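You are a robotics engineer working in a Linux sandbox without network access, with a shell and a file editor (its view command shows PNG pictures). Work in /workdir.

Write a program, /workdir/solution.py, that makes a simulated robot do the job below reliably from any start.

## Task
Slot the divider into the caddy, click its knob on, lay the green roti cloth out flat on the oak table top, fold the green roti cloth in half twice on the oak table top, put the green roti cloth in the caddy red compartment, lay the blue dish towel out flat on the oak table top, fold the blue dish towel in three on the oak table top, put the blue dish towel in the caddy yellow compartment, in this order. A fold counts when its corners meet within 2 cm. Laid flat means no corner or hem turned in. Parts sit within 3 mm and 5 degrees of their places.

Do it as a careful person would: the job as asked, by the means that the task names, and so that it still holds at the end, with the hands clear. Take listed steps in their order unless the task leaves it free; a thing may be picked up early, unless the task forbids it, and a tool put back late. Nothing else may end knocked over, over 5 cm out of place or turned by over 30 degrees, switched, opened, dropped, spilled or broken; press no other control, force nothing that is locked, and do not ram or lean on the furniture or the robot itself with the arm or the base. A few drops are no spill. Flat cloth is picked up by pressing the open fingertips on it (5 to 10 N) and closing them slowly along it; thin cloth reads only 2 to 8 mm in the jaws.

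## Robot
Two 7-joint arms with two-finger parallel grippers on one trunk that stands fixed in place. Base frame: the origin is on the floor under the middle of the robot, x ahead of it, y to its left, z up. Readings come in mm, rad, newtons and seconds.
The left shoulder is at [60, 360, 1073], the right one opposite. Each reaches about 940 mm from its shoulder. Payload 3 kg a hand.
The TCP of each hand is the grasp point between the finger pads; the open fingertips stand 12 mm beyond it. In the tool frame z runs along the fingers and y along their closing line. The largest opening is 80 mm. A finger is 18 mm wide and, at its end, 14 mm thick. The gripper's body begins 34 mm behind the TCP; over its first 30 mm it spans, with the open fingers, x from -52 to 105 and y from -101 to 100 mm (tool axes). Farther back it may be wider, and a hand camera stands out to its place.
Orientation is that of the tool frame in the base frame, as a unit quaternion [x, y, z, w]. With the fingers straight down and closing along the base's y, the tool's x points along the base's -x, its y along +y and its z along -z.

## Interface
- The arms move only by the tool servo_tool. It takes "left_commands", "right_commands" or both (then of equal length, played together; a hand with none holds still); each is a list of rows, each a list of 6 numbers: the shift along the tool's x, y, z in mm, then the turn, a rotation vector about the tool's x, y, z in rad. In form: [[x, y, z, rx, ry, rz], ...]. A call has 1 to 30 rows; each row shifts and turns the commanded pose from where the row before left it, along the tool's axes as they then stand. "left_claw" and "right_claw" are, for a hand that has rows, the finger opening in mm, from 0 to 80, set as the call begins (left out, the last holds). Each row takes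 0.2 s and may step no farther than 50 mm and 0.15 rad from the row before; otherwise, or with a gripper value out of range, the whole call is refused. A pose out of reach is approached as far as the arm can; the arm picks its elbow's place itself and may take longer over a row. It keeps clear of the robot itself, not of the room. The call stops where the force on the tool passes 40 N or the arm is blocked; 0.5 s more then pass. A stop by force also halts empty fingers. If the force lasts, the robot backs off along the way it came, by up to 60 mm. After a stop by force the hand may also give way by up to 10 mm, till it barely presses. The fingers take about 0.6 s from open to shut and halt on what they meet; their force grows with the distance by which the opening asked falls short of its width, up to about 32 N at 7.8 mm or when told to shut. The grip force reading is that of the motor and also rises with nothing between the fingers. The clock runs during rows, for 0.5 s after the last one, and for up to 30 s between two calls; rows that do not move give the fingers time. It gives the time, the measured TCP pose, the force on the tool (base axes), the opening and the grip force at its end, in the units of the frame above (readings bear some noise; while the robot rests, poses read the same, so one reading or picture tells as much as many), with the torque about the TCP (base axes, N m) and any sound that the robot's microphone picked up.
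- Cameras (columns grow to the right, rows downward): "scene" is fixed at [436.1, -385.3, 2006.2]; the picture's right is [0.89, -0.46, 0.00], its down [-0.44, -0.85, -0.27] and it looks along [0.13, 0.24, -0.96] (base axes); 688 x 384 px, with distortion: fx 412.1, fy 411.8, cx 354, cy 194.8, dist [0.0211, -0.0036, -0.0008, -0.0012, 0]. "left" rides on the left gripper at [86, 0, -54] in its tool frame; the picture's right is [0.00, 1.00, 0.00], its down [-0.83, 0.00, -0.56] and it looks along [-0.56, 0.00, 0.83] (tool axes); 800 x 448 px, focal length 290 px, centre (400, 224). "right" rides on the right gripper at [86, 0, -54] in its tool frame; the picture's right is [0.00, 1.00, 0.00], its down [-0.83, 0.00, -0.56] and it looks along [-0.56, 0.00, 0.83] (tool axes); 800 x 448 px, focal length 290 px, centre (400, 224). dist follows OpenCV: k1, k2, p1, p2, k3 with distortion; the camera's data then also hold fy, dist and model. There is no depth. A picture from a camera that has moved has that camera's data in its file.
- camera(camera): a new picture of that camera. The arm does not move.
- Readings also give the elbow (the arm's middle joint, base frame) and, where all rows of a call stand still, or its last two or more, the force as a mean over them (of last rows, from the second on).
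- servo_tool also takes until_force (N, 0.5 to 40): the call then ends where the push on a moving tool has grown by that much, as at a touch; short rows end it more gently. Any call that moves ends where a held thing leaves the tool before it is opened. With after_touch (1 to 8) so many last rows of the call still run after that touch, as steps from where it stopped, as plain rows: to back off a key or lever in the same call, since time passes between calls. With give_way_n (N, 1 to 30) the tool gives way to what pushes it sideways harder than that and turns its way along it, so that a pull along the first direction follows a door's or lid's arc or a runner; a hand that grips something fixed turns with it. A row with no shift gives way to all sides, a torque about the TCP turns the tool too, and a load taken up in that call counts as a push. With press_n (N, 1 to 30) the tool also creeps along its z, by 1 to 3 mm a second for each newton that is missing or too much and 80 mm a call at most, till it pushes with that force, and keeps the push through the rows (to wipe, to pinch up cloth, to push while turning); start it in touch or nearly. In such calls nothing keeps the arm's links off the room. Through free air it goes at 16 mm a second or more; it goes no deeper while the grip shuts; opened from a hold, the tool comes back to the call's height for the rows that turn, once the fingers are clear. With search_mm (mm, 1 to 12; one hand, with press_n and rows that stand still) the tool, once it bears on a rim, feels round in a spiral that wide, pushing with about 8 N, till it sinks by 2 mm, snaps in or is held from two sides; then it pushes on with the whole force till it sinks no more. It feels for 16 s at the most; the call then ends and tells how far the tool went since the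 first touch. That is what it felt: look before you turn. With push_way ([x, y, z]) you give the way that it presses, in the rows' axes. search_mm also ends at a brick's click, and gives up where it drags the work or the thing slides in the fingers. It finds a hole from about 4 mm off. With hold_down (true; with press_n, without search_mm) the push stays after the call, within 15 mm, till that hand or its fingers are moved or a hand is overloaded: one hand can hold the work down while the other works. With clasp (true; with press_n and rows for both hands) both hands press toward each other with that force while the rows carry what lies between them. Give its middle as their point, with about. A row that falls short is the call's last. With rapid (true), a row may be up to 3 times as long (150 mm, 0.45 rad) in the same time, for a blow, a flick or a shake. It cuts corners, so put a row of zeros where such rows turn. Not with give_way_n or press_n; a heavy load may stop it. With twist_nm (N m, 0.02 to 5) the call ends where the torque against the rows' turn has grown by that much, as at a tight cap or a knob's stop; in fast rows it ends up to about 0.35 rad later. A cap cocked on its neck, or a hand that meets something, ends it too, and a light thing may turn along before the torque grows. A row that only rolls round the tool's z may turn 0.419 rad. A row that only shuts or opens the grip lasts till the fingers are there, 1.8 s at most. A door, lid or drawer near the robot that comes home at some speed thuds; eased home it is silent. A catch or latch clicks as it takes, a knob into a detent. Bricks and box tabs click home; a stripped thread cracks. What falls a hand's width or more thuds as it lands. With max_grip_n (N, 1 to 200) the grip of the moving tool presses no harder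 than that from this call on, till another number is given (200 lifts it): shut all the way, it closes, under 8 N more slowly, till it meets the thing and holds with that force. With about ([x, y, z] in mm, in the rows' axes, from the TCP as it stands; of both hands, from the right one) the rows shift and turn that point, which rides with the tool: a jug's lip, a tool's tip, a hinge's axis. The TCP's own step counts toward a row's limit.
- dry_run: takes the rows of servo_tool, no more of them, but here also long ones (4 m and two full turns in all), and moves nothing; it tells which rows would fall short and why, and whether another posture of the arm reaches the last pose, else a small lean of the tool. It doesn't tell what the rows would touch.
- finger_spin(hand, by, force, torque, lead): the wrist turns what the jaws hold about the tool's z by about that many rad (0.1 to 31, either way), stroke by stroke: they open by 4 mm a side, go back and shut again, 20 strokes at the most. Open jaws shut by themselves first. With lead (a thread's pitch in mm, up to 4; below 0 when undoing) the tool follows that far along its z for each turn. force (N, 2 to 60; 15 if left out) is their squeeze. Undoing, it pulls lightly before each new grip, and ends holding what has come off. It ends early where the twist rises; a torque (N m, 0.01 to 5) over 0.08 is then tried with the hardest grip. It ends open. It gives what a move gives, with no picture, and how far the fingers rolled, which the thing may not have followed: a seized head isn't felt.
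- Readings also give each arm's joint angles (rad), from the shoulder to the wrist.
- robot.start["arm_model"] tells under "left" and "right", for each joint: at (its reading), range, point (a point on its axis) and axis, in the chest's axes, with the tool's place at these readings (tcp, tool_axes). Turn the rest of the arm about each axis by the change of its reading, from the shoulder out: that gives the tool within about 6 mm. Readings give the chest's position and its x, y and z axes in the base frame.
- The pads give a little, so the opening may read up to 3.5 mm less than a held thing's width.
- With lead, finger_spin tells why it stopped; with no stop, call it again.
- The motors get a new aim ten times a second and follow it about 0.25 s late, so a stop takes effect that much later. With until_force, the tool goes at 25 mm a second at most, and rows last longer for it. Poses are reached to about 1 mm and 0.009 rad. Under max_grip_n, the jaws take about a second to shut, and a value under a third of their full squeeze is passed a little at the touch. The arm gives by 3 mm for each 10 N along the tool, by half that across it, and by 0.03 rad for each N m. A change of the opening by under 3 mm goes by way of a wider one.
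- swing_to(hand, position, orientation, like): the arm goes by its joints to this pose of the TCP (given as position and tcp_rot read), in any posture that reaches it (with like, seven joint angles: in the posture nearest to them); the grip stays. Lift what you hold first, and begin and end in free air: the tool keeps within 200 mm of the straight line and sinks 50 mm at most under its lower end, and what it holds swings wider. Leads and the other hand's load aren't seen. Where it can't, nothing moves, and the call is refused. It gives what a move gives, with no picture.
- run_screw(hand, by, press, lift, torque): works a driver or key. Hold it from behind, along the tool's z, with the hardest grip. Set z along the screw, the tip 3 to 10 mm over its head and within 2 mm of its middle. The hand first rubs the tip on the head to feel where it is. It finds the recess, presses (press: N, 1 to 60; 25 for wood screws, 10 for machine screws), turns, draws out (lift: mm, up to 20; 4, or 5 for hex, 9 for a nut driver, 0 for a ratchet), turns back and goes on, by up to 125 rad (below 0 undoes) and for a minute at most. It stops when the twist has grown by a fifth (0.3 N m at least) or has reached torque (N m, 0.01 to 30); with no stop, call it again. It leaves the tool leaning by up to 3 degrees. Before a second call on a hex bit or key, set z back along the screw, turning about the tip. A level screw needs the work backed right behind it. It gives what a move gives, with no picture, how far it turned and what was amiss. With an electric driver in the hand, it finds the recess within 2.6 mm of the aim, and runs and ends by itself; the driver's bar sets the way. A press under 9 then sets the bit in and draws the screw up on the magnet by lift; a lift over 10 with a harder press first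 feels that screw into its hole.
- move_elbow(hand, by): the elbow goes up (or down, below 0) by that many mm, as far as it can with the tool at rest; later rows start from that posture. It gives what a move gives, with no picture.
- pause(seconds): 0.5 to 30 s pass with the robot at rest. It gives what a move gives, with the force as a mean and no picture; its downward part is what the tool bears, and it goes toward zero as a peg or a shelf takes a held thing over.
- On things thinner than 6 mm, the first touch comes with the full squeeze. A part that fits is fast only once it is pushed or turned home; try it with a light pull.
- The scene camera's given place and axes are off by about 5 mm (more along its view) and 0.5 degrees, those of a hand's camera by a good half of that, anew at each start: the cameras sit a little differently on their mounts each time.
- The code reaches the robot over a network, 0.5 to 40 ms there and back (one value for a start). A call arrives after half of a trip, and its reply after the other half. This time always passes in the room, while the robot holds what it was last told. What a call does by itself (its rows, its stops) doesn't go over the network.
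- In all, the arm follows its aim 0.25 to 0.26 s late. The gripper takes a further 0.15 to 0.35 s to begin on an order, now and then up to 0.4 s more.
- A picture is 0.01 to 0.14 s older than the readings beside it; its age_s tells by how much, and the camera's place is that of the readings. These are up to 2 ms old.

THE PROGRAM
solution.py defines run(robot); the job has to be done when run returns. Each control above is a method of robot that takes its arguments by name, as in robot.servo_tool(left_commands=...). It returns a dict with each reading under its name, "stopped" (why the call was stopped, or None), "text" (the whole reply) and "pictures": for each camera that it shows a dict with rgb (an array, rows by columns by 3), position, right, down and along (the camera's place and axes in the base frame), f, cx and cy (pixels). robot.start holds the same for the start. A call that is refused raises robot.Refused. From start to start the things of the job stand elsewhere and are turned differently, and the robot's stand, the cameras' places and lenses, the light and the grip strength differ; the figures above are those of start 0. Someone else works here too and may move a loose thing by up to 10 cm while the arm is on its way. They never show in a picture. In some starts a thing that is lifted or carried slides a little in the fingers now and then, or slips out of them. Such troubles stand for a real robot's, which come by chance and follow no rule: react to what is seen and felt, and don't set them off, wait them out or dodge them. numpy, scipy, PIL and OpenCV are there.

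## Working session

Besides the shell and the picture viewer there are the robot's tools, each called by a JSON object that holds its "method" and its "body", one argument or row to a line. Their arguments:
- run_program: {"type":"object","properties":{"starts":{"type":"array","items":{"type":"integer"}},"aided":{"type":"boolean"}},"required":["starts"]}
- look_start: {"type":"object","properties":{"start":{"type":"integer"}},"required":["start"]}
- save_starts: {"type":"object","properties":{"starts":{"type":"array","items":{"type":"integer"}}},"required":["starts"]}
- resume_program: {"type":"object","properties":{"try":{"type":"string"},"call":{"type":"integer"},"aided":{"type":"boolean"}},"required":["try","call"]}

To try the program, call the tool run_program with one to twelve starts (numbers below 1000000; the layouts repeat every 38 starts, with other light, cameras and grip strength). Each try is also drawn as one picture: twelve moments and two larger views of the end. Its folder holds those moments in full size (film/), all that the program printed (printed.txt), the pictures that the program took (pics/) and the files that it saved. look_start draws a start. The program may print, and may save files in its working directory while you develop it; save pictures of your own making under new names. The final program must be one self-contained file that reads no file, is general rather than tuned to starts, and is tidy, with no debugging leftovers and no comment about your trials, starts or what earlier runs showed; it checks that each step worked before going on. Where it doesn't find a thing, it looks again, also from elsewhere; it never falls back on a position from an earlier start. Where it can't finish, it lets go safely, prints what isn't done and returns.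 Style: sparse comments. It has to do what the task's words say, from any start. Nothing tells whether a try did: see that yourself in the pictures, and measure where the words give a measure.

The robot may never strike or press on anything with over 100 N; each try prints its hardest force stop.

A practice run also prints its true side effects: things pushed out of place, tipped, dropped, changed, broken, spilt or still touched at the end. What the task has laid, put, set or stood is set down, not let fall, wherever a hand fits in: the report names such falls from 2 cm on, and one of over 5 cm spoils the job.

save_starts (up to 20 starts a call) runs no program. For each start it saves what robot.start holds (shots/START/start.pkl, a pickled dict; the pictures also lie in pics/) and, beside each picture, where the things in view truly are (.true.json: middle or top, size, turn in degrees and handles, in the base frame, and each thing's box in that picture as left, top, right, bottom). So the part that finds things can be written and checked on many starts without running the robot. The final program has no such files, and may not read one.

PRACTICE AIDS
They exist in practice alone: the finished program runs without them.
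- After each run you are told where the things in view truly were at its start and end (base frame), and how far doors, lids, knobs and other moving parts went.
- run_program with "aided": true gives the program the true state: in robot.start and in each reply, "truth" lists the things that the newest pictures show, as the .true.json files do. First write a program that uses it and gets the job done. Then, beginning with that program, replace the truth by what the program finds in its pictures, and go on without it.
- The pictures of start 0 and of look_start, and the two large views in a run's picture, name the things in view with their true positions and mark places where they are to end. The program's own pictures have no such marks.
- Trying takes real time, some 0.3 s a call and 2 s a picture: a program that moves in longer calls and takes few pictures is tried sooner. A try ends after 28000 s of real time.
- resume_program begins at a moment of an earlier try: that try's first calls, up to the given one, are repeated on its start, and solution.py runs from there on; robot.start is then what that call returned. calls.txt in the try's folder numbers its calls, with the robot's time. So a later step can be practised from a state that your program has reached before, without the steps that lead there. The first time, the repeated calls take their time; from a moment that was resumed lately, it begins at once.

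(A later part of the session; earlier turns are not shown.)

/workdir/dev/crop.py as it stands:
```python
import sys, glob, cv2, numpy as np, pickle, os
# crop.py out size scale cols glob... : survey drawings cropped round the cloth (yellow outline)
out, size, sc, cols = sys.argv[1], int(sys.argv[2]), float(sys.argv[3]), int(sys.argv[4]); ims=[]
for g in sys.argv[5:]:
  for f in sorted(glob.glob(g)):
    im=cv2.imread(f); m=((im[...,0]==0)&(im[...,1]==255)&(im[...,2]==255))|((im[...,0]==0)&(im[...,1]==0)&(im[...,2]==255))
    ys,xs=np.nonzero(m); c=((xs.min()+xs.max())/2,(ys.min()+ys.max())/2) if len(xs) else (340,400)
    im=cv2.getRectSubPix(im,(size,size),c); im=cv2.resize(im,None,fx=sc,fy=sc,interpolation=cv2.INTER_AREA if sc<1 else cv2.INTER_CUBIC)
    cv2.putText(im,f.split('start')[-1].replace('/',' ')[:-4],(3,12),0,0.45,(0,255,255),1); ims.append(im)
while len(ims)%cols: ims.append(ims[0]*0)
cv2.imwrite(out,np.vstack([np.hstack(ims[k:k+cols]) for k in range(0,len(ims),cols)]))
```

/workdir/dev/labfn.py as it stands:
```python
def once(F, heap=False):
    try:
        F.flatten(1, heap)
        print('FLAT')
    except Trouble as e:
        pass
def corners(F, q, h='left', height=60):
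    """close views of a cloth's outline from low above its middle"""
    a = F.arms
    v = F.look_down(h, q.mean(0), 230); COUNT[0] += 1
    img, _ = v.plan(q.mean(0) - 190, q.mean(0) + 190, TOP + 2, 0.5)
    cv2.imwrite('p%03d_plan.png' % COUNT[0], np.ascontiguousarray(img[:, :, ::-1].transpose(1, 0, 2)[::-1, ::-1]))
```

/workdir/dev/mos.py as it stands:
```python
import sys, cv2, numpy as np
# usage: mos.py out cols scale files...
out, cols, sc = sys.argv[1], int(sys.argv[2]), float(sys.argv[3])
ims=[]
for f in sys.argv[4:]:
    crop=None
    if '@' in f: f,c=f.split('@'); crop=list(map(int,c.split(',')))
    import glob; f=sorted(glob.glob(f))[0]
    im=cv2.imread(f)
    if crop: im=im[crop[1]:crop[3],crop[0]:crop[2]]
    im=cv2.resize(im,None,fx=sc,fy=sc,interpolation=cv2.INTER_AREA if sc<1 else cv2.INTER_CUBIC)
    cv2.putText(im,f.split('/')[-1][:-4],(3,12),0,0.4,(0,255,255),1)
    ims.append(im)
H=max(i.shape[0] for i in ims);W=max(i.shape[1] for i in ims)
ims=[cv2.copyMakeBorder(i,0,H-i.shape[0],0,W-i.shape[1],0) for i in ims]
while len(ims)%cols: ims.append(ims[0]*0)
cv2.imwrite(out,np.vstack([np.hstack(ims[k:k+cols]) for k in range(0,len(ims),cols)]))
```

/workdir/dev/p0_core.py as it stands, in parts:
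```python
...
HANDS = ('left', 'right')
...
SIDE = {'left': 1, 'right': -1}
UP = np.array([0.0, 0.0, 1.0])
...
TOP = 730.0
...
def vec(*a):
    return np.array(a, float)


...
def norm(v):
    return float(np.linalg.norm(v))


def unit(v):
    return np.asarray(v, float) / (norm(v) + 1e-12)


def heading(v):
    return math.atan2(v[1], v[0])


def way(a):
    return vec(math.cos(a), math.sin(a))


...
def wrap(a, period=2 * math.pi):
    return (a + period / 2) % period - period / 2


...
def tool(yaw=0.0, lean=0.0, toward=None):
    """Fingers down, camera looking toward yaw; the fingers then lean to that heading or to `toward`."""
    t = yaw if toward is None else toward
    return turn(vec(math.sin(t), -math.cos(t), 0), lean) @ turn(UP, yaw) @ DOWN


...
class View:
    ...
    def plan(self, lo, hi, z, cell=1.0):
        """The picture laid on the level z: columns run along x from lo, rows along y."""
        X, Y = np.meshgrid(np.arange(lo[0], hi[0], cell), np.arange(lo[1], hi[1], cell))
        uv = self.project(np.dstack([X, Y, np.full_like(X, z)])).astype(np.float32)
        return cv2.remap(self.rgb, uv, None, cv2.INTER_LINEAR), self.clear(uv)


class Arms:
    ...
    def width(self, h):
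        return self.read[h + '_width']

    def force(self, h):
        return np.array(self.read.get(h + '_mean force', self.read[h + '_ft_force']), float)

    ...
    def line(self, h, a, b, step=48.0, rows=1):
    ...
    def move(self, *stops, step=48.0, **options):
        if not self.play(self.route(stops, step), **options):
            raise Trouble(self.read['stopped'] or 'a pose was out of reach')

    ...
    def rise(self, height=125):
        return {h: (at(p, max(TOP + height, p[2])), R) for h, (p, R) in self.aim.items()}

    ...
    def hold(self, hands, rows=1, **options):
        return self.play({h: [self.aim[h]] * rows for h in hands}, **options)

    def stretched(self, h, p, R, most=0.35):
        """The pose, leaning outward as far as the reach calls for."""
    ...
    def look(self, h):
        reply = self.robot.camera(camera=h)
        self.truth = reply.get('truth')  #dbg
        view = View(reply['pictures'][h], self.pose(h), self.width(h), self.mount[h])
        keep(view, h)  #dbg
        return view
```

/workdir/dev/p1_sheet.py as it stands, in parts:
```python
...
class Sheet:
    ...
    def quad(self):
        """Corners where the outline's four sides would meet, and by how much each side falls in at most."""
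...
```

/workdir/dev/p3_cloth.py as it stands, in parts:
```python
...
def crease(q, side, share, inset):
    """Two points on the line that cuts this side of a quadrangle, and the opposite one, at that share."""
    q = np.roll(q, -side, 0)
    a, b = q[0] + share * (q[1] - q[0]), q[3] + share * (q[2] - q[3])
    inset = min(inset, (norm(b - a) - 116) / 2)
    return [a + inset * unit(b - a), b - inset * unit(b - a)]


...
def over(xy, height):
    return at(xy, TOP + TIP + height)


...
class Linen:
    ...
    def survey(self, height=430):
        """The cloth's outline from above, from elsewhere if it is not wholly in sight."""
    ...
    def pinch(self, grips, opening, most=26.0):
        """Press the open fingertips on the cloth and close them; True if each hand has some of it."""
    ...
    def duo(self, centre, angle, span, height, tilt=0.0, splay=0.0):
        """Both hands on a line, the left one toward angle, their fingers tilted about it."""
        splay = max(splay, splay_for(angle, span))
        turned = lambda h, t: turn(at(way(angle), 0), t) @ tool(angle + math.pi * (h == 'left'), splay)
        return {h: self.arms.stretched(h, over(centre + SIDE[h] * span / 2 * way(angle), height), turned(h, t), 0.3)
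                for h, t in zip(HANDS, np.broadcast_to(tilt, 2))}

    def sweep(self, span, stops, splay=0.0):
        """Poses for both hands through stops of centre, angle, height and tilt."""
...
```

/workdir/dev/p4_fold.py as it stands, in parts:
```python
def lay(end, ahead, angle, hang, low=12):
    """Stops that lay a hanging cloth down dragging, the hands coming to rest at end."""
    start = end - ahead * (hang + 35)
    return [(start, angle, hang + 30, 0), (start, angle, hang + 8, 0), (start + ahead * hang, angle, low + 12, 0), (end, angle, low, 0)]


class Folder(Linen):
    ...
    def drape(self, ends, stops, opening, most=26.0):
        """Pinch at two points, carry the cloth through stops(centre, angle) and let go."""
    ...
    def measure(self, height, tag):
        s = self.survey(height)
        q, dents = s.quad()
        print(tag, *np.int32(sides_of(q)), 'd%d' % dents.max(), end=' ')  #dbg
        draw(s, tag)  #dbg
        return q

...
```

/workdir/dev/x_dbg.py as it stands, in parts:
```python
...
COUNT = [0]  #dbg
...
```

{"method": "resume_program", "body": {
  "try": "026_start31",
  "call": 302
}}

```text
start 31: the program ran to its end; ended at 240 s after 50 calls; force stops 0; side effects: none; picture: runs/027_start31/film.png
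truly, at the start (base frame, mm): caddy divider middle [873.0, -154.0, 767.0], turned 29.0 degrees; divider knob middle [717.0, 80.0, 742.0], turned -37.0 degrees; green roti cloth middle [532.0, 361.0, 746.0]; oak table top top [680.0, 0.0, 730.0], turned -90.0 degrees; caddy red compartment top [530.0, -417.0, 736.0], turned -90.0 degrees; blue dish towel middle [790.0, 287.0, 750.0]; caddy yellow compartment top [530.0, -230.0, 736.0], turned -90.0 degrees; linen caddy middle [530.0, -328.0, 755.0], turned -90.0 degrees; divider holder middle [873.0, -154.0, 741.0], turned -61.0 degrees
truly, at the end (base frame, mm): caddy divider middle [529.0, -320.0, 767.0], turned -90.0 degrees; divider knob middle [529.0, -320.0, 799.0], turned -64.0 degrees; green roti cloth middle [585.0, 156.0, 731.0]; oak table top top [680.0, 0.0, 730.0], turned -90.0 degrees; caddy red compartment top [530.0, -417.0, 736.0], turned -90.0 degrees; blue dish towel middle [695.0, 443.0, 745.0]; caddy yellow compartment top [530.0, -230.0, 736.0], turned -90.0 degrees; linen caddy middle [530.0, -328.0, 755.0], turned -90.0 degrees; divider holder middle [878.0, -149.0, 741.0], turned -61.0 degrees
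G.last=vec(580,150); s=G.survey(); print(G.is_flat(s)); draw(s,'now'); corners(G, s.quad()[0]) => | 84 290 289 289 290 d6 True
calls 50 real 21
```

```bash
cd /workdir; python dev/crop.py view/a.png 420 0.9 5 'runs/02[4-7]_start31/s*.png'; python dev/mos.py view/b.png 2 1 view/a.png runs/027_start31/p*plan.png; python -c "
import cv2,numpy as np,glob
a,b=cv2.imread('view/a.png'),cv2.imread(glob.glob('runs/027_start31/p*plan.png')[0]); b=cv2.copyMakeBorder(b,0,0,0,a.shape[1]-b.shape[1],0); cv2.imwrite('view/a.png',np.vstack([a,b])[:,:1520])"
```

```text
(no output)
```

View /workdir/view/a.png

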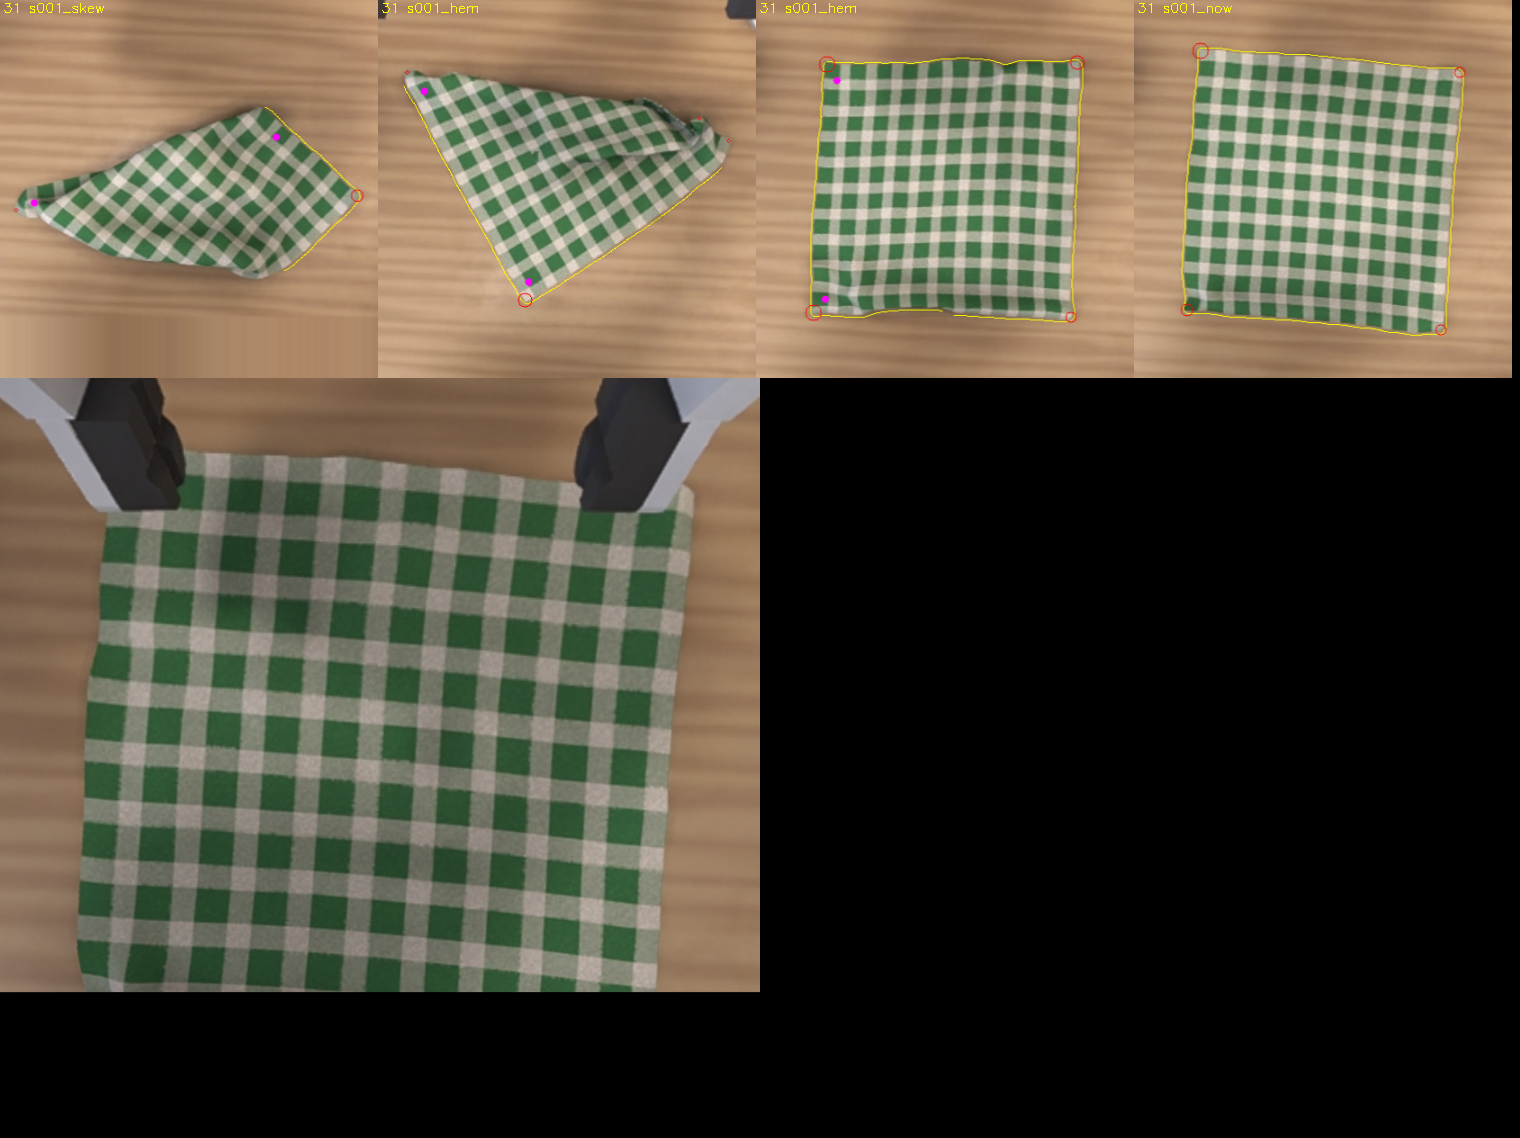

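```bash
cd /workdir; cat >> dev/labfn.py <<'EOF'
def spy(F, hands, tag):
    for h in hands:
        COUNT[0] += 1
        cv2.imwrite('c%03d_%s_%s.png' % (COUNT[0], tag, h[0]), F.arms.look(h).rgb[:, :, ::-1])
def fold1(F, shut=1, opening=50):
    F.shut = shut; F.last = vec(585, 155)
    q = F.survey().quad()[0]
    goal = vec(max(590, F.edge + 170), F.border + 45)
    F.drape(crease(q, 0, 0.5, 18), lambda c, ang: [(c, ang, 150, 0)] + lay(goal, vec(0, -1), 0.05, 120), opening)
    F.arms.move(F.arms.rise())
def near(F, p, yaw, height, h='left'):
    a = F.arms
    pose = a.stretched(h, over(p + 25 * way(yaw), height), tool(yaw))
    a.move(a.rise(), {h: (pose[0] + 90 * UP, pose[1])}, {h: pose}, claw=80)
    spy(F, [h], 'near')
def fold2(F, opening=76, io=15, ic=15, shut=0, step=26, look=True, splay=0.0, press=7):
    a = F.arms
    F.shut = shut; F.last = vec(590, 90)
    q = F.measure(370, 'half')
    ahead = unit(q[1] + q[2] - q[0] - q[3])
    r, l = (q[0] + q[1]) / 2, (q[2] + q[3]) / 2
    l, r = l + io * unit(r - l), r + ic * unit(l - r)
    c, ang, span = (l + r) / 2, heading(l - r), norm(l - r)
    hang = 145 - opening / 2
    grips = F.duo(c, ang, span, 0, 0, splay)
    F.pinch({h: (p[:2], R) for h, (p, R) in grips.items()}, opening)
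    print(a.width('left'), a.width('right'), end=' ')
    stops = [(c, ang, 0, 0), (c, ang, 55, 0), (c, ang, hang + 30, 0)] + lay(c + 30 * ahead, ahead, ang, hang)
    poses = F.sweep(span, stops, splay)
    if look:
        spy(F, ['left'], 'pinch')
        a.move(poses[0], step=step); spy(F, ['left'], 'mid')
        a.move(poses[1], step=step); spy(F, ['left'], 'top')
        a.hold(HANDS, 8); spy(F, HANDS, 'wait')
        a.move(*poses[2:], step=step); spy(F, ['left'], 'laid')
    else:
        a.move(*poses, step=step)
    print(a.width('left'), a.width('right'), end=' ')
    a.hold(HANDS, 3, claw=66)
    q = F.measure(280, 'quarter')
    near(F, q[3], -0.6, 35)
EOF
cat > dev/labv.py <<'EOF'
import sys,glob,cv2,numpy as np
# labv.py out runs... : one row per run: spy pictures + survey drawings
rows=[]; S=300
for r in sys.argv[2:]:
    d=glob.glob(f'runs/{r}_*')[0]; ims=[]
    for f in sorted(glob.glob(d+'/[cs][0-9]*.png'),key=lambda f:f.split('/')[-1][1:4]):
        im=cv2.imread(f); n=f.split('/')[-1]
        if n[0]=='s':
            m=((im[...,0]==0)&(im[...,1]==255)&(im[...,2]==255))|((im[...,0]==0)&(im[...,1]==0)&(im[...,2]==255))
            ys,xs=np.nonzero(m); c=((xs.min()+xs.max())/2,(ys.min()+ys.max())/2); k=int(max(np.ptp(xs),np.ptp(ys))+40)
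            if n.startswith('s001') and len(sys.argv)>3 and r!=sys.argv[2]: continue
            im=cv2.getRectSubPix(im,(k,k),c)
        else:
            im=im[68:448,210:590]; im=np.clip(im*(210/np.percentile(im,98)),0,255).astype(np.uint8)
        im=cv2.resize(im,(S,S),interpolation=cv2.INTER_AREA if im.shape[0]>S else cv2.INTER_CUBIC)
        cv2.putText(im,r+' '+n[5:-4],(3,12),0,0.45,(0,255,255),1); ims.append(im)
    for k in range(0,len(ims),6): rows.append(np.hstack(ims[k:k+6]))
W=max(r.shape[1] for r in rows)
cv2.imwrite(sys.argv[1],np.vstack([cv2.copyMakeBorder(r,0,2,0,W-r.shape[1],0) for r in rows]))
EOF
cat > lab/queue.txt <<'EOF'
fold1(G)
fold2(G)
fold2(G, shut=1.5)
EOF
```

```text
(no output)
```

{"method": "resume_program", "body": {
  "try": "026_start31",
  "call": 302
}}

```text
start 31: the program ran to its end; ended at 263 s after 50 calls; force stops 0; side effects: none; picture: runs/028_start31/film.png
truly, at the start (base frame, mm): caddy divider middle [873.0, -154.0, 767.0], turned 29.0 degrees; divider knob middle [717.0, 80.0, 742.0], turned -37.0 degrees; green roti cloth middle [532.0, 361.0, 746.0]; oak table top top [680.0, 0.0, 730.0], turned -90.0 degrees; caddy red compartment top [530.0, -417.0, 736.0], turned -90.0 degrees; blue dish towel middle [790.0, 287.0, 750.0]; caddy yellow compartment top [530.0, -230.0, 736.0], turned -90.0 degrees; linen caddy middle [530.0, -328.0, 755.0], turned -90.0 degrees; divider holder middle [873.0, -154.0, 741.0], turned -61.0 degrees
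truly, at the end (base frame, mm): caddy divider middle [529.0, -320.0, 767.0], turned -90.0 degrees; divider knob middle [529.0, -320.0, 799.0], turned -64.0 degrees; green roti cloth middle [590.0, 98.0, 733.0]; oak table top top [680.0, 0.0, 730.0], turned -90.0 degrees; caddy red compartment top [530.0, -417.0, 736.0], turned -90.0 degrees; blue dish towel middle [695.0, 443.0, 745.0]; caddy yellow compartment top [530.0, -230.0, 736.0], turned -90.0 degrees; divider holder middle [878.0, -149.0, 741.0], turned -61.0 degrees; linen caddy middle [530.0, -328.0, 755.0], turned -90.0 degrees
fold1(G) => [2.3, 2.4] calls 50 real 97
```

{"method": "resume_program", "body": {
  "try": "028_start31",
  "call": 352
}}

```text
start 31: the program ran to its end; ended at 303 s after 50 calls; force stops 0; side effects: none; picture: runs/029_start31/film.png
truly, at the start (base frame, mm): caddy divider middle [873.0, -154.0, 767.0], turned 29.0 degrees; divider knob middle [717.0, 80.0, 742.0], turned -37.0 degrees; green roti cloth middle [532.0, 361.0, 746.0]; oak table top top [680.0, 0.0, 730.0], turned -90.0 degrees; caddy red compartment top [530.0, -417.0, 736.0], turned -90.0 degrees; blue dish towel middle [790.0, 287.0, 750.0]; caddy yellow compartment top [530.0, -230.0, 736.0], turned -90.0 degrees; linen caddy middle [530.0, -328.0, 755.0], turned -90.0 degrees; divider holder middle [873.0, -154.0, 741.0], turned -61.0 degrees
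truly, at the end (base frame, mm): caddy divider middle [529.0, -320.0, 767.0], turned -90.0 degrees; divider knob middle [529.0, -320.0, 799.0], turned -64.0 degrees; green roti cloth middle [577.0, 93.0, 734.0]; oak table top top [680.0, 0.0, 730.0], turned -90.0 degrees; caddy red compartment top [530.0, -417.0, 736.0], turned -90.0 degrees; blue dish towel middle [695.0, 443.0, 745.0]; caddy yellow compartment top [530.0, -230.0, 736.0], turned -90.0 degrees; linen caddy middle [530.0, -328.0, 755.0], turned -90.0 degrees
fold2(G) => half 301 145 287 147 d7 2.9 3.2 2.7 3.0 quarter 152 146 156 165 d11 calls 50 real 165
```

{"method": "resume_program", "body": {
  "try": "028_start31",
  "call": 352
}}

```text
start 31: the program ran to its end; ended at 302 s after 50 calls; force stops 0; side effects: none; picture: runs/030_start31/film.png
truly, at the start (base frame, mm): caddy divider middle [873.0, -154.0, 767.0], turned 29.0 degrees; divider knob middle [717.0, 80.0, 742.0], turned -37.0 degrees; green roti cloth middle [532.0, 361.0, 746.0]; oak table top top [680.0, 0.0, 730.0], turned -90.0 degrees; caddy red compartment top [530.0, -417.0, 736.0], turned -90.0 degrees; blue dish towel middle [790.0, 287.0, 750.0]; caddy yellow compartment top [530.0, -230.0, 736.0], turned -90.0 degrees; linen caddy middle [530.0, -328.0, 755.0], turned -90.0 degrees; divider holder middle [873.0, -154.0, 741.0], turned -61.0 degrees
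truly, at the end (base frame, mm): caddy divider middle [529.0, -320.0, 767.0], turned -90.0 degrees; divider knob middle [529.0, -320.0, 799.0], turned -64.0 degrees; green roti cloth middle [574.0, 92.0, 734.0]; oak table top top [680.0, 0.0, 730.0], turned -90.0 degrees; caddy red compartment top [530.0, -417.0, 736.0], turned -90.0 degrees; blue dish towel middle [695.0, 443.0, 745.0]; caddy yellow compartment top [530.0, -230.0, 736.0], turned -90.0 degrees; linen caddy middle [530.0, -328.0, 755.0], turned -90.0 degrees
fold2(G, shut=1.5) => half 301 144 287 146 d6 2.6 3.2 2.7 3.6 quarter 154 147 148 169 d7 calls 50 real 150
```

```bash
cd /workdir; python dev/labv.py view/a.png 029 030
```

```text
(no output)
```

View /workdir/view/a.png

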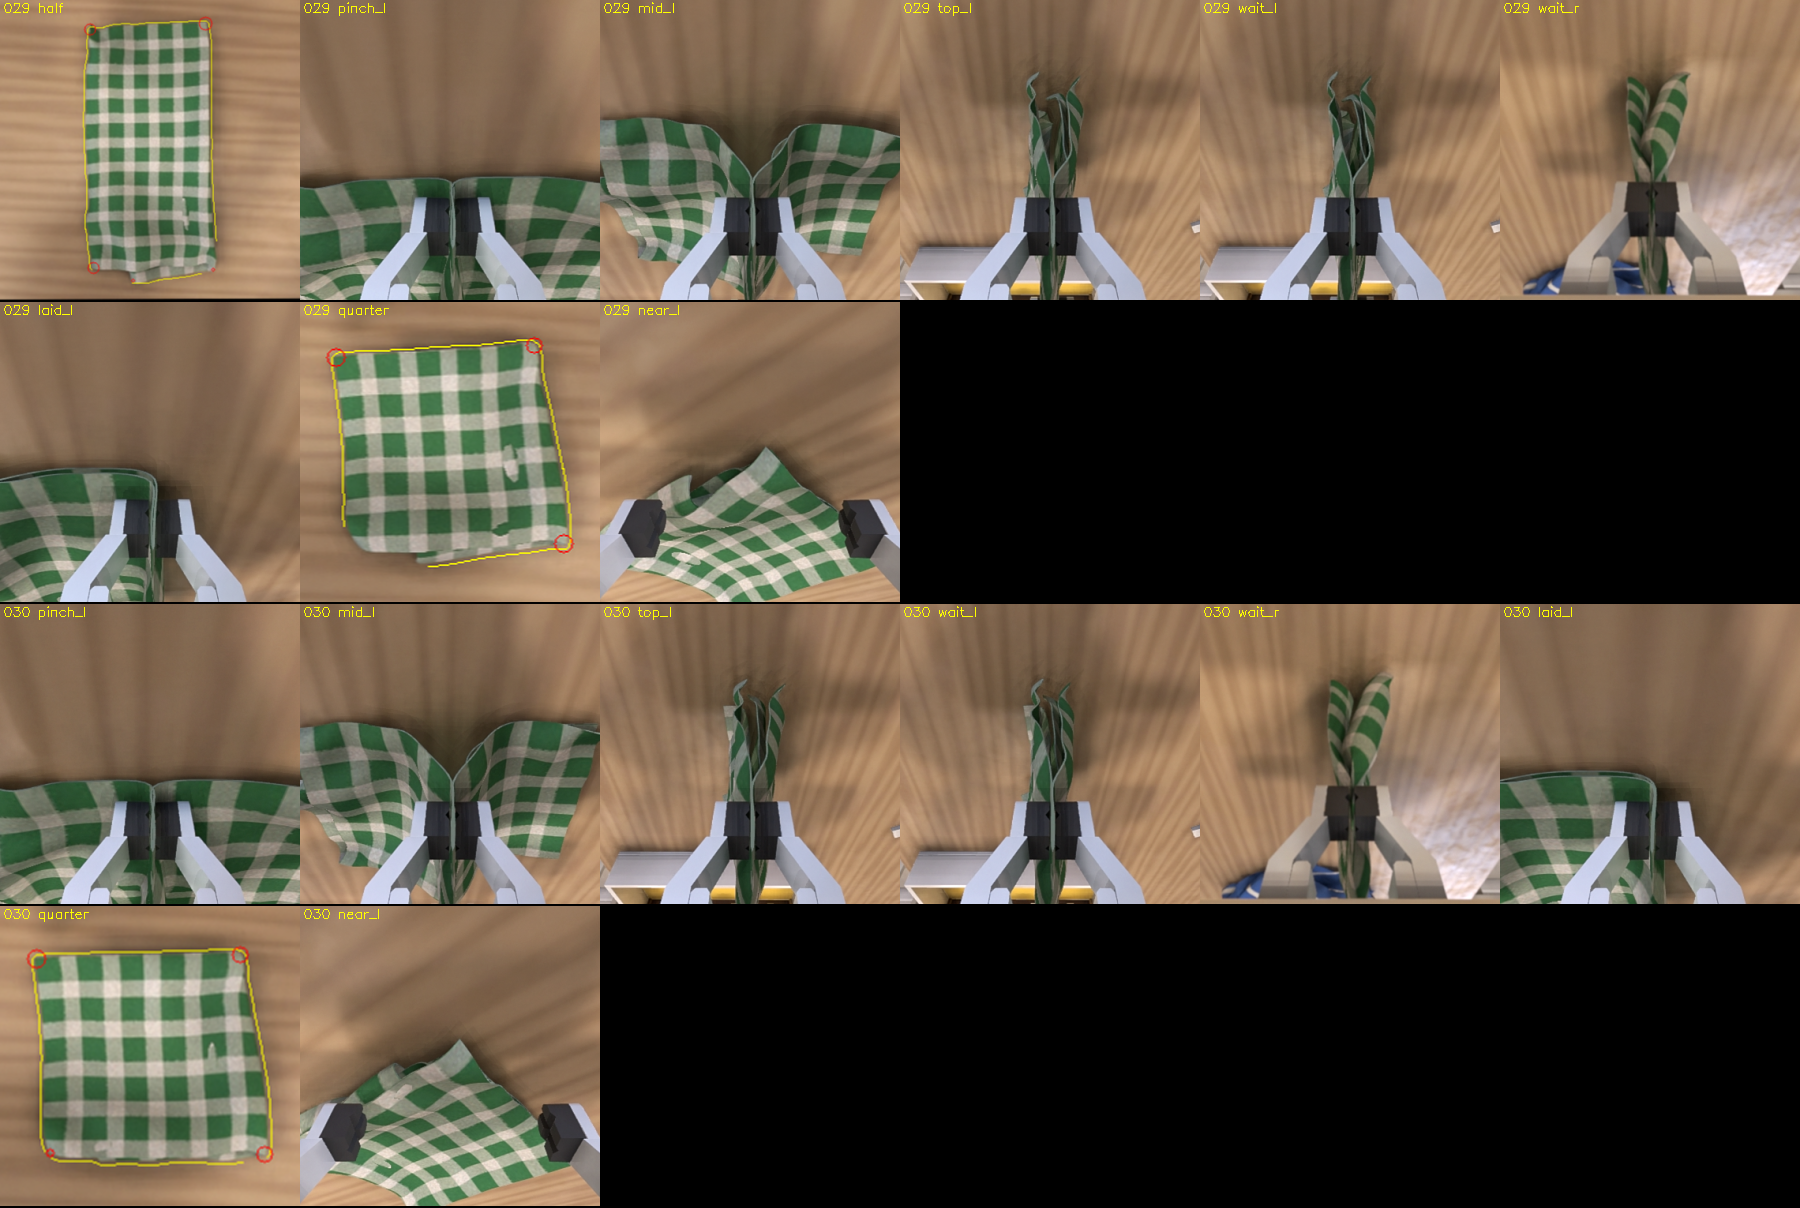

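```bash
cd /workdir; cat >> dev/labfn.py <<'EOF'
def fold1s(F, profile, shut=1, opening=50, inset=18, look=(), step=26, side=0, ahead=(0, -1), ang2=0.05):
    """profile: list of (advance, height above hang or absolute if given as 3-tuple)"""
    a = F.arms
    F.shut = shut; F.last = vec(585, 155)
    q = F.survey().quad()[0]
    r, l = crease(q, side, 0.5, inset)
    if side: l, r = r, l
    c, ang, span = (l + r) / 2, wrap(heading(l - r) - 1.5) + 1.5, norm(l - r)
    hang, ahead = 145 - opening / 2, vec(*ahead)
    goal = vec(590, F.border + 45)
    start = goal - ahead * profile[-1][0]
    F.pinch({h: (p[:2], R) for h, (p, R) in F.duo(c, ang, span, 0).items()}, opening)
    a.move(*F.sweep(span, [(c, ang, 0, 0), (c, ang, hang + 30, 0), (start, ang2, hang + 30, 0)]), step=26)
    a.hold(HANDS, 3)
    if look: spy(F, HANDS, 'hang')
    k0 = 0
    poses = [F.duo(start + ahead * d, ang2, span, z) for d, z in profile]
    for k in list(look) + [len(profile) - 1]:
        if k >= k0: a.move(*poses[k0:k + 1], step=step)
        k0 = k + 1
        if k in look: spy(F, HANDS, 'lay%d' % k)
    a.hold(HANDS, 3, claw=66)
    F.last = goal + vec(0, 50)
    return F.measure(370, 'half')
EOF
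cat > lab/queue.txt <<'EOF'
fold1s(G, [(0,128),(25,106),(60,76),(120,24),(155,12)], look=(1,2,3))
EOF
python dev/crop.py view/b.png 340 2.5 1 'runs/029_start31/s001*'
```

```text
(no output)
```

{"method": "resume_program", "body": {
  "try": "026_start31",
  "call": 302
}}

```text
start 31: the program ran to its end; ended at 274 s after 50 calls; force stops 0; side effects: none; picture: runs/031_start31/film.png
truly, at the start (base frame, mm): caddy divider middle [873.0, -154.0, 767.0], turned 29.0 degrees; divider knob middle [717.0, 80.0, 742.0], turned -37.0 degrees; green roti cloth middle [532.0, 361.0, 746.0]; oak table top top [680.0, 0.0, 730.0], turned -90.0 degrees; caddy red compartment top [530.0, -417.0, 736.0], turned -90.0 degrees; blue dish towel middle [790.0, 287.0, 750.0]; caddy yellow compartment top [530.0, -230.0, 736.0], turned -90.0 degrees; linen caddy middle [530.0, -328.0, 755.0], turned -90.0 degrees; divider holder middle [873.0, -154.0, 741.0], turned -61.0 degrees
truly, at the end (base frame, mm): caddy divider middle [529.0, -320.0, 767.0], turned -90.0 degrees; divider knob middle [529.0, -320.0, 799.0], turned -64.0 degrees; green roti cloth middle [590.0, 97.0, 734.0]; oak table top top [680.0, 0.0, 730.0], turned -90.0 degrees; caddy red compartment top [530.0, -417.0, 736.0], turned -90.0 degrees; blue dish towel middle [695.0, 443.0, 745.0]; caddy yellow compartment top [530.0, -230.0, 736.0], turned -90.0 degrees; linen caddy middle [530.0, -328.0, 755.0], turned -90.0 degrees; divider holder middle [878.0, -149.0, 741.0], turned -61.0 degrees
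fold1s(G, [(0,128),(25,106),(60,76),(120,24),(155,12)], look=(1,2,3)) => half 296 141 292 156 d8 calls 50 real 145
```

```bash
cd /workdir; python dev/mos.py view/a.png 4 1.0 $(for f in runs/031_start31/c*.png; do echo $f@180,0,620,360; done); python dev/crop.py view/b.png 340 1.4 2 'runs/029_start31/s001*' 'runs/031_start31/s*'; python -c "
import cv2,numpy as np,glob
a,b=cv2.imread('view/a.png'),cv2.imread('view/b.png'); b=cv2.copyMakeBorder(b,0,0,0,a.shape[1]-b.shape[1],0); cv2.imwrite('view/a.png',np.vstack([a,b]))"
```

```text
Traceback (most recent call last):
  File "/workdir/dev/crop.py", line 6, in <module>
    im=cv2.imread(f); m=((im[...,0]==0)&(im[...,1]==255)&(im[...,2]==255))|((im[...,0]==0)&(im[...,1]==0)&(im[...,2]==255))
                          ~~^^^^^^^
TypeError: 'NoneType' object is not subscriptable
```

View /workdir/view/a.png

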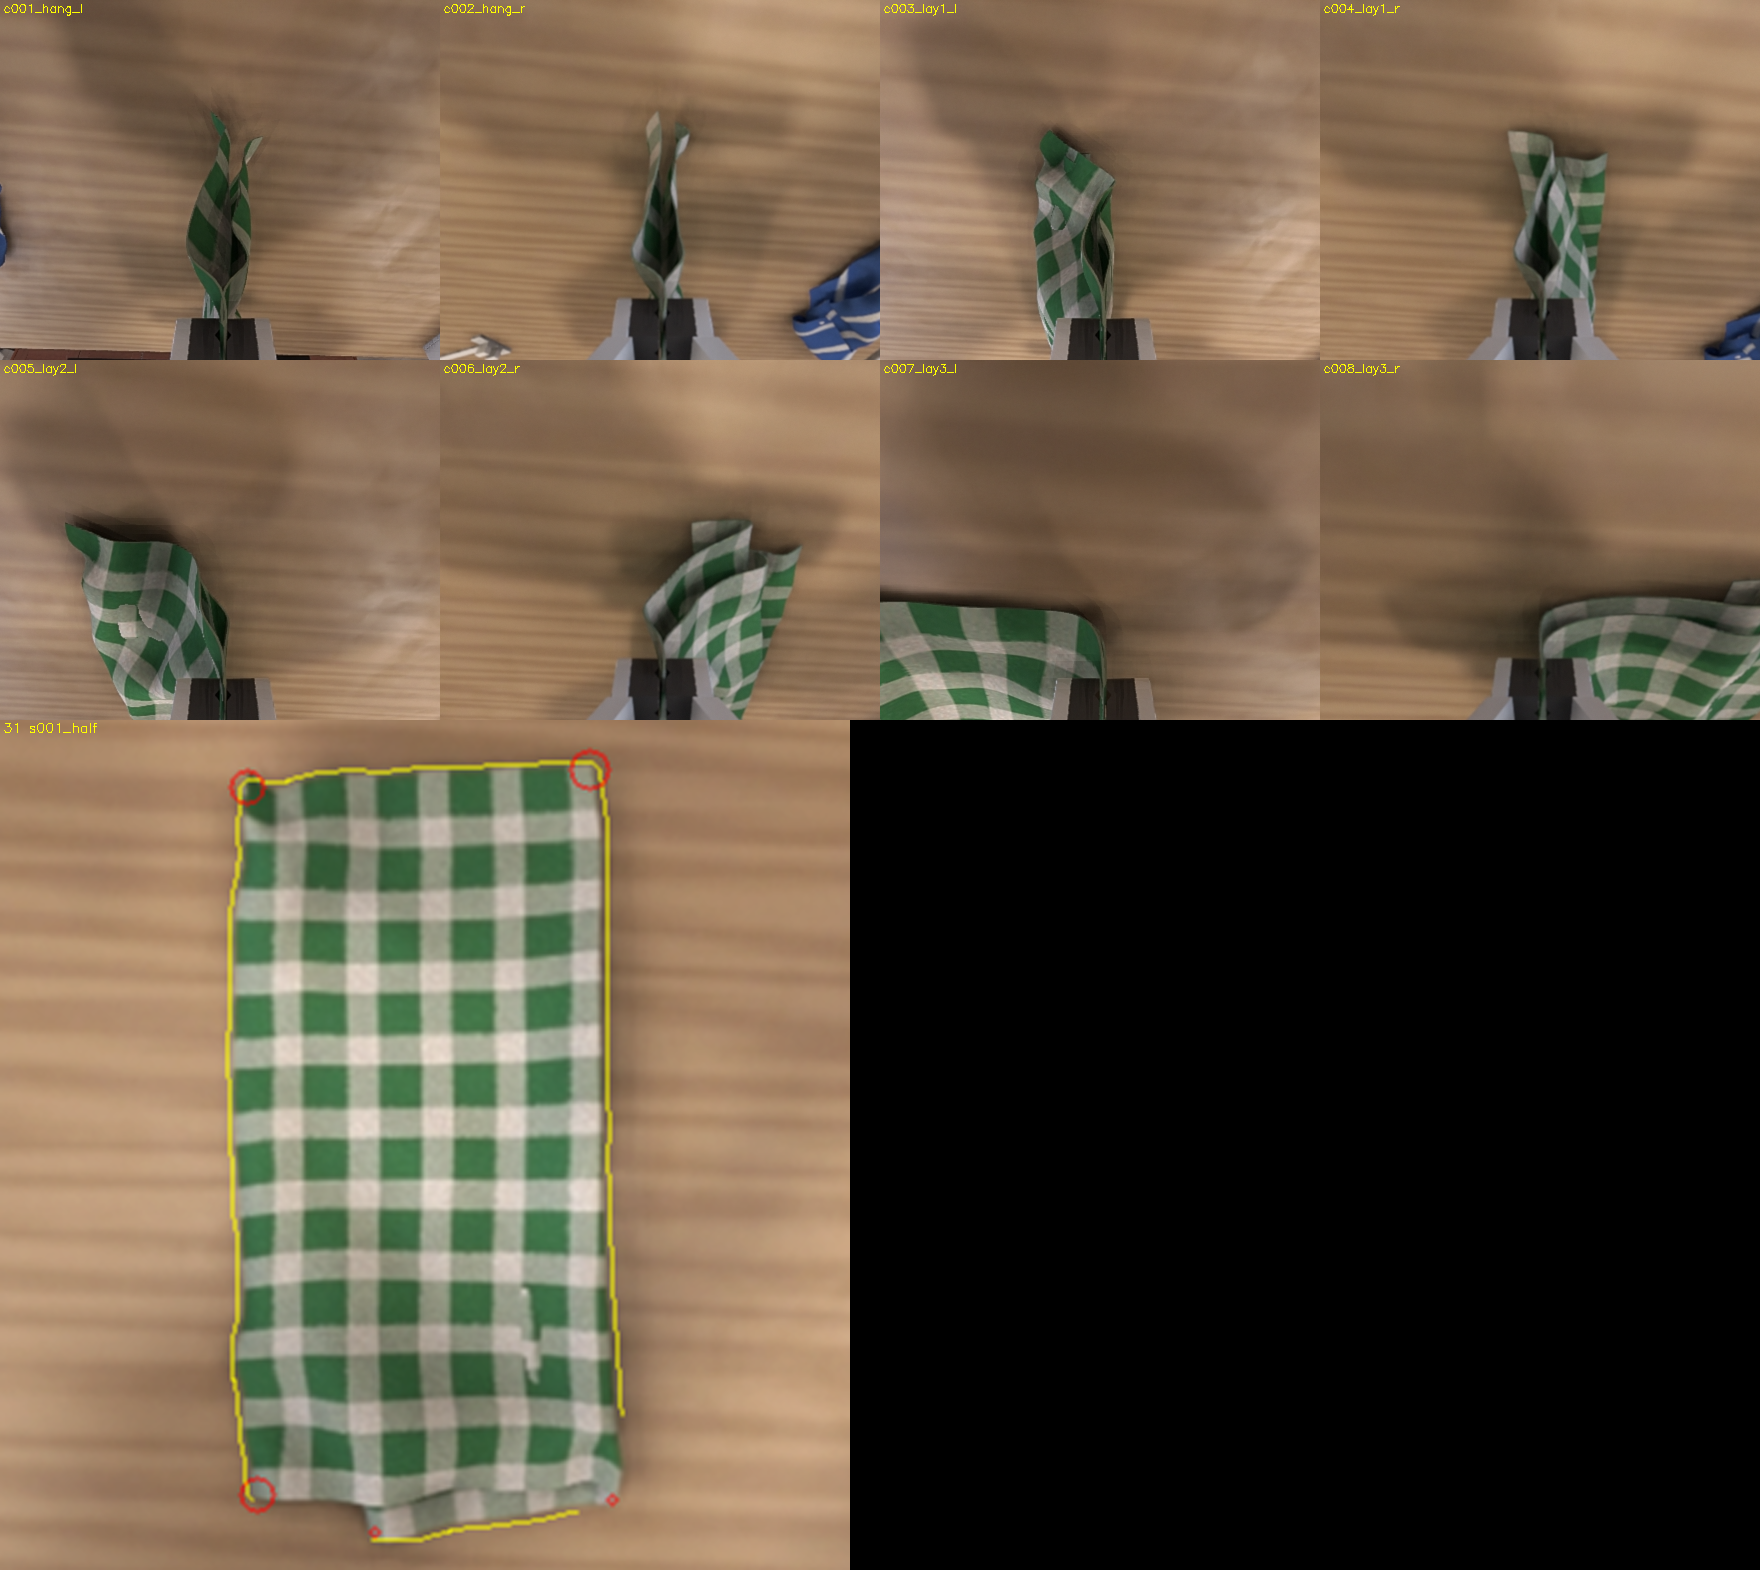

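```bash
cd /workdir; cat > lab/queue.txt <<'EOF'
fold1s(G, [(0,132),(70,118),(140,104),(170,88),(250,24),(275,12)], look=(1,2,3), step=40)
EOF
cat > dev/labm.sh <<'EOF'
#!/bin/bash
# labm.sh run crop cols : spy pictures + survey drawings
cd /workdir; python dev/mos.py view/a.png $3 ${4:-0.8} $(for r in ${1//,/ }; do for f in runs/${r}_*/c[0-9]*.png; do echo $f@$2; done; done)
python dev/crop.py view/b.png ${5:-340} 1.3 4 $(for r in ${1//,/ }; do ls runs/${r}_*/s[0-9]*.png | tail -${6:-1}; done)
python -c "
import cv2,numpy as np
a,b=cv2.imread('view/a.png'),cv2.imread('view/b.png'); W=max(a.shape[1],b.shape[1]); cv2.imwrite('view/a.png',np.vstack([cv2.copyMakeBorder(x,0,0,0,W-x.shape[1],0) for x in (a,b)]))"
EOF
chmod +x dev/labm.sh
```

```text
(no output)
```

{"method": "resume_program", "body": {
  "try": "026_start31",
  "call": 302
}}

```text
start 31: the program ran to its end; ended at 277 s after 50 calls; force stops 0; side effects: none; picture: runs/032_start31/film.png
truly, at the start (base frame, mm): caddy divider middle [873.0, -154.0, 767.0], turned 29.0 degrees; divider knob middle [717.0, 80.0, 742.0], turned -37.0 degrees; green roti cloth middle [532.0, 361.0, 746.0]; oak table top top [680.0, 0.0, 730.0], turned -90.0 degrees; caddy red compartment top [530.0, -417.0, 736.0], turned -90.0 degrees; blue dish towel middle [790.0, 287.0, 750.0]; caddy yellow compartment top [530.0, -230.0, 736.0], turned -90.0 degrees; linen caddy middle [530.0, -328.0, 755.0], turned -90.0 degrees; divider holder middle [873.0, -154.0, 741.0], turned -61.0 degrees
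truly, at the end (base frame, mm): caddy divider middle [529.0, -320.0, 767.0], turned -90.0 degrees; divider knob middle [529.0, -320.0, 799.0], turned -64.0 degrees; green roti cloth middle [586.0, 93.0, 732.0]; oak table top top [680.0, 0.0, 730.0], turned -90.0 degrees; caddy red compartment top [530.0, -417.0, 736.0], turned -90.0 degrees; blue dish towel middle [695.0, 443.0, 745.0]; caddy yellow compartment top [530.0, -230.0, 736.0], turned -90.0 degrees; linen caddy middle [530.0, -328.0, 755.0], turned -90.0 degrees; divider holder middle [878.0, -149.0, 741.0], turned -61.0 degrees
fold1s(G, [(0,132),(70,118),(140,104),(170,88),(250,24),(275,12)], look=(1,2,3), step=40) => half 290 146 299 147 d11 calls 50 real 187
```

```bash
cd /workdir; dev/labm.sh 032 180,0,620,360 4 0.9
```

```text
(no output)
```

View /workdir/view/a.png

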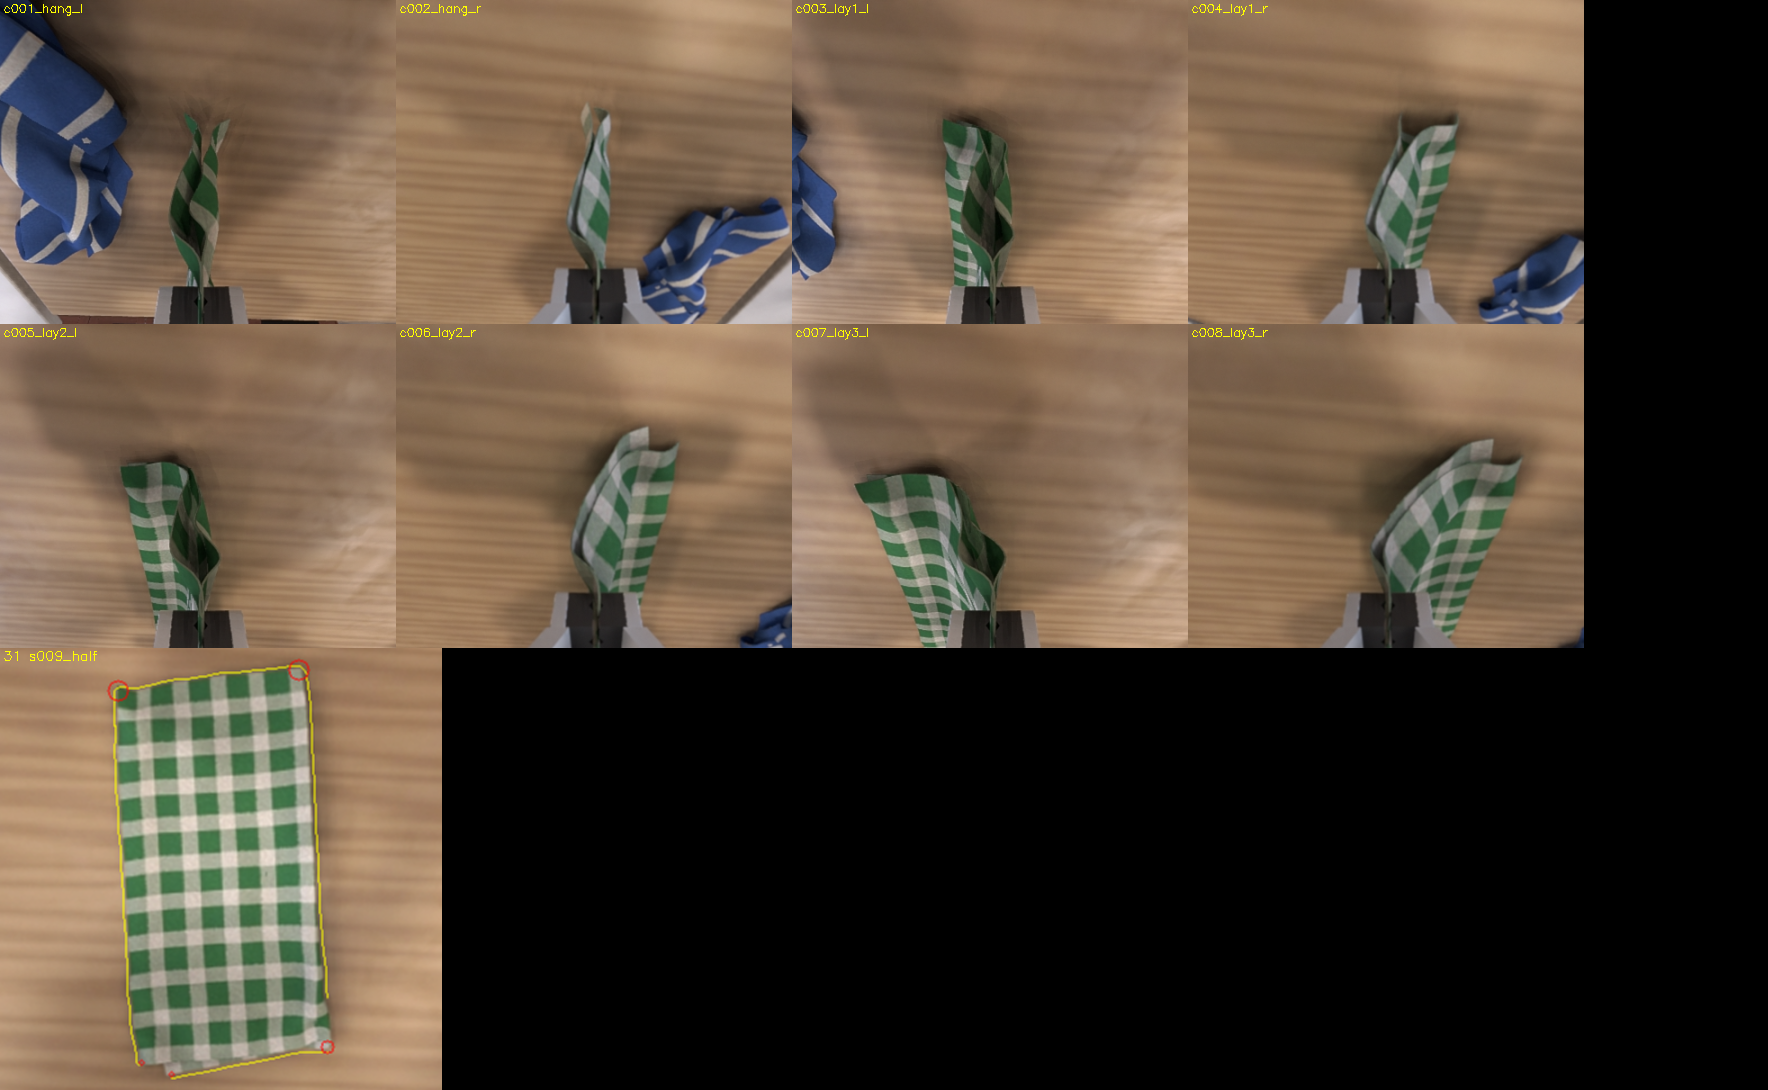

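```bash
cd /workdir && cat >> dev/labfn.py <<'EOF'
def plan_spy(F, h, xy, tag, half=70):
    v = F.arms.look(h); COUNT[0] += 1
    img, _ = v.plan(xy - half, xy + half, TOP + 2, half / 150)
    im = np.ascontiguousarray(img[:, :, ::-1].transpose(1, 0, 2)[::-1, ::-1]); im = np.clip(im * (210 / np.percentile(im, 98)), 0, 255).astype(np.uint8)
    cv2.line(im, (5, 295), (5 + int(20 * 150 / half), 295), (0, 0, 255), 2)
    cv2.imwrite('c%03d_%s_%s.png' % (COUNT[0], tag, h[0]), im)
def relay(F, variants, shut=1, opening=50, inset=18, side=0):
    a = F.arms
    F.shut = shut; F.last = vec(585, 155)
    q = F.survey().quad()[0]
    r, l = crease(q, side, 0.5, inset)
    c, ang, span = (l + r) / 2, wrap(heading(l - r) - 1.5) + 1.5, norm(l - r)
    hang, mid = 145 - opening / 2, vec(590, 160)
    F.pinch({h: (p[:2], R) for h, (p, R) in F.duo(c, ang, span, 0).items()}, opening)
    a.move(*F.sweep(span, [(c, ang, 0, 0), (c, ang, hang + 30, 0), (mid, 0.05, hang + 30, 0)]), step=26)
    for d, more, step, kind in variants:
        ahead = vec(0, d); start = mid - 110 * ahead
        prof = {0: [(0, 12), (140, -16), (170, -32), (215, -66)], 1: [(0, 6), (40, -10), (170, -14), (215, -66)], 2: [(0, 0), (130, -45), (215, -66)]}[kind]
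        a.move(F.duo(start, 0.05, span + more, hang + 30), step=40); a.hold(HANDS, 2)
        a.move(*[F.duo(start + ahead * x, 0.05, span + more, hang + z) for x, z in prof], step=step)
        print(np.round(a.force('left')[0] - a.force('right')[0], 1), end=' ')
        for h in HANDS:
            plan_spy(F, h, start + ahead * 130 + vec(SIDE[h] * 135, 0), '%d_%d_%d_%d' % (d, more, step, kind))
        a.move(F.duo(start + ahead * 180, 0.05, span + more, hang + 30), step=40)
EOF
cat > lab/queue.txt <<'EOF'
PAD=0; relay(G, [(-1,0,40,0),(1,0,40,0),(-1,5,40,0),(1,5,40,0),(-1,10,40,0),(1,10,40,0),(-1,5,16,1),(1,5,16,1),(-1,-8,40,0)])
EOF
```

```text
(no output)
```

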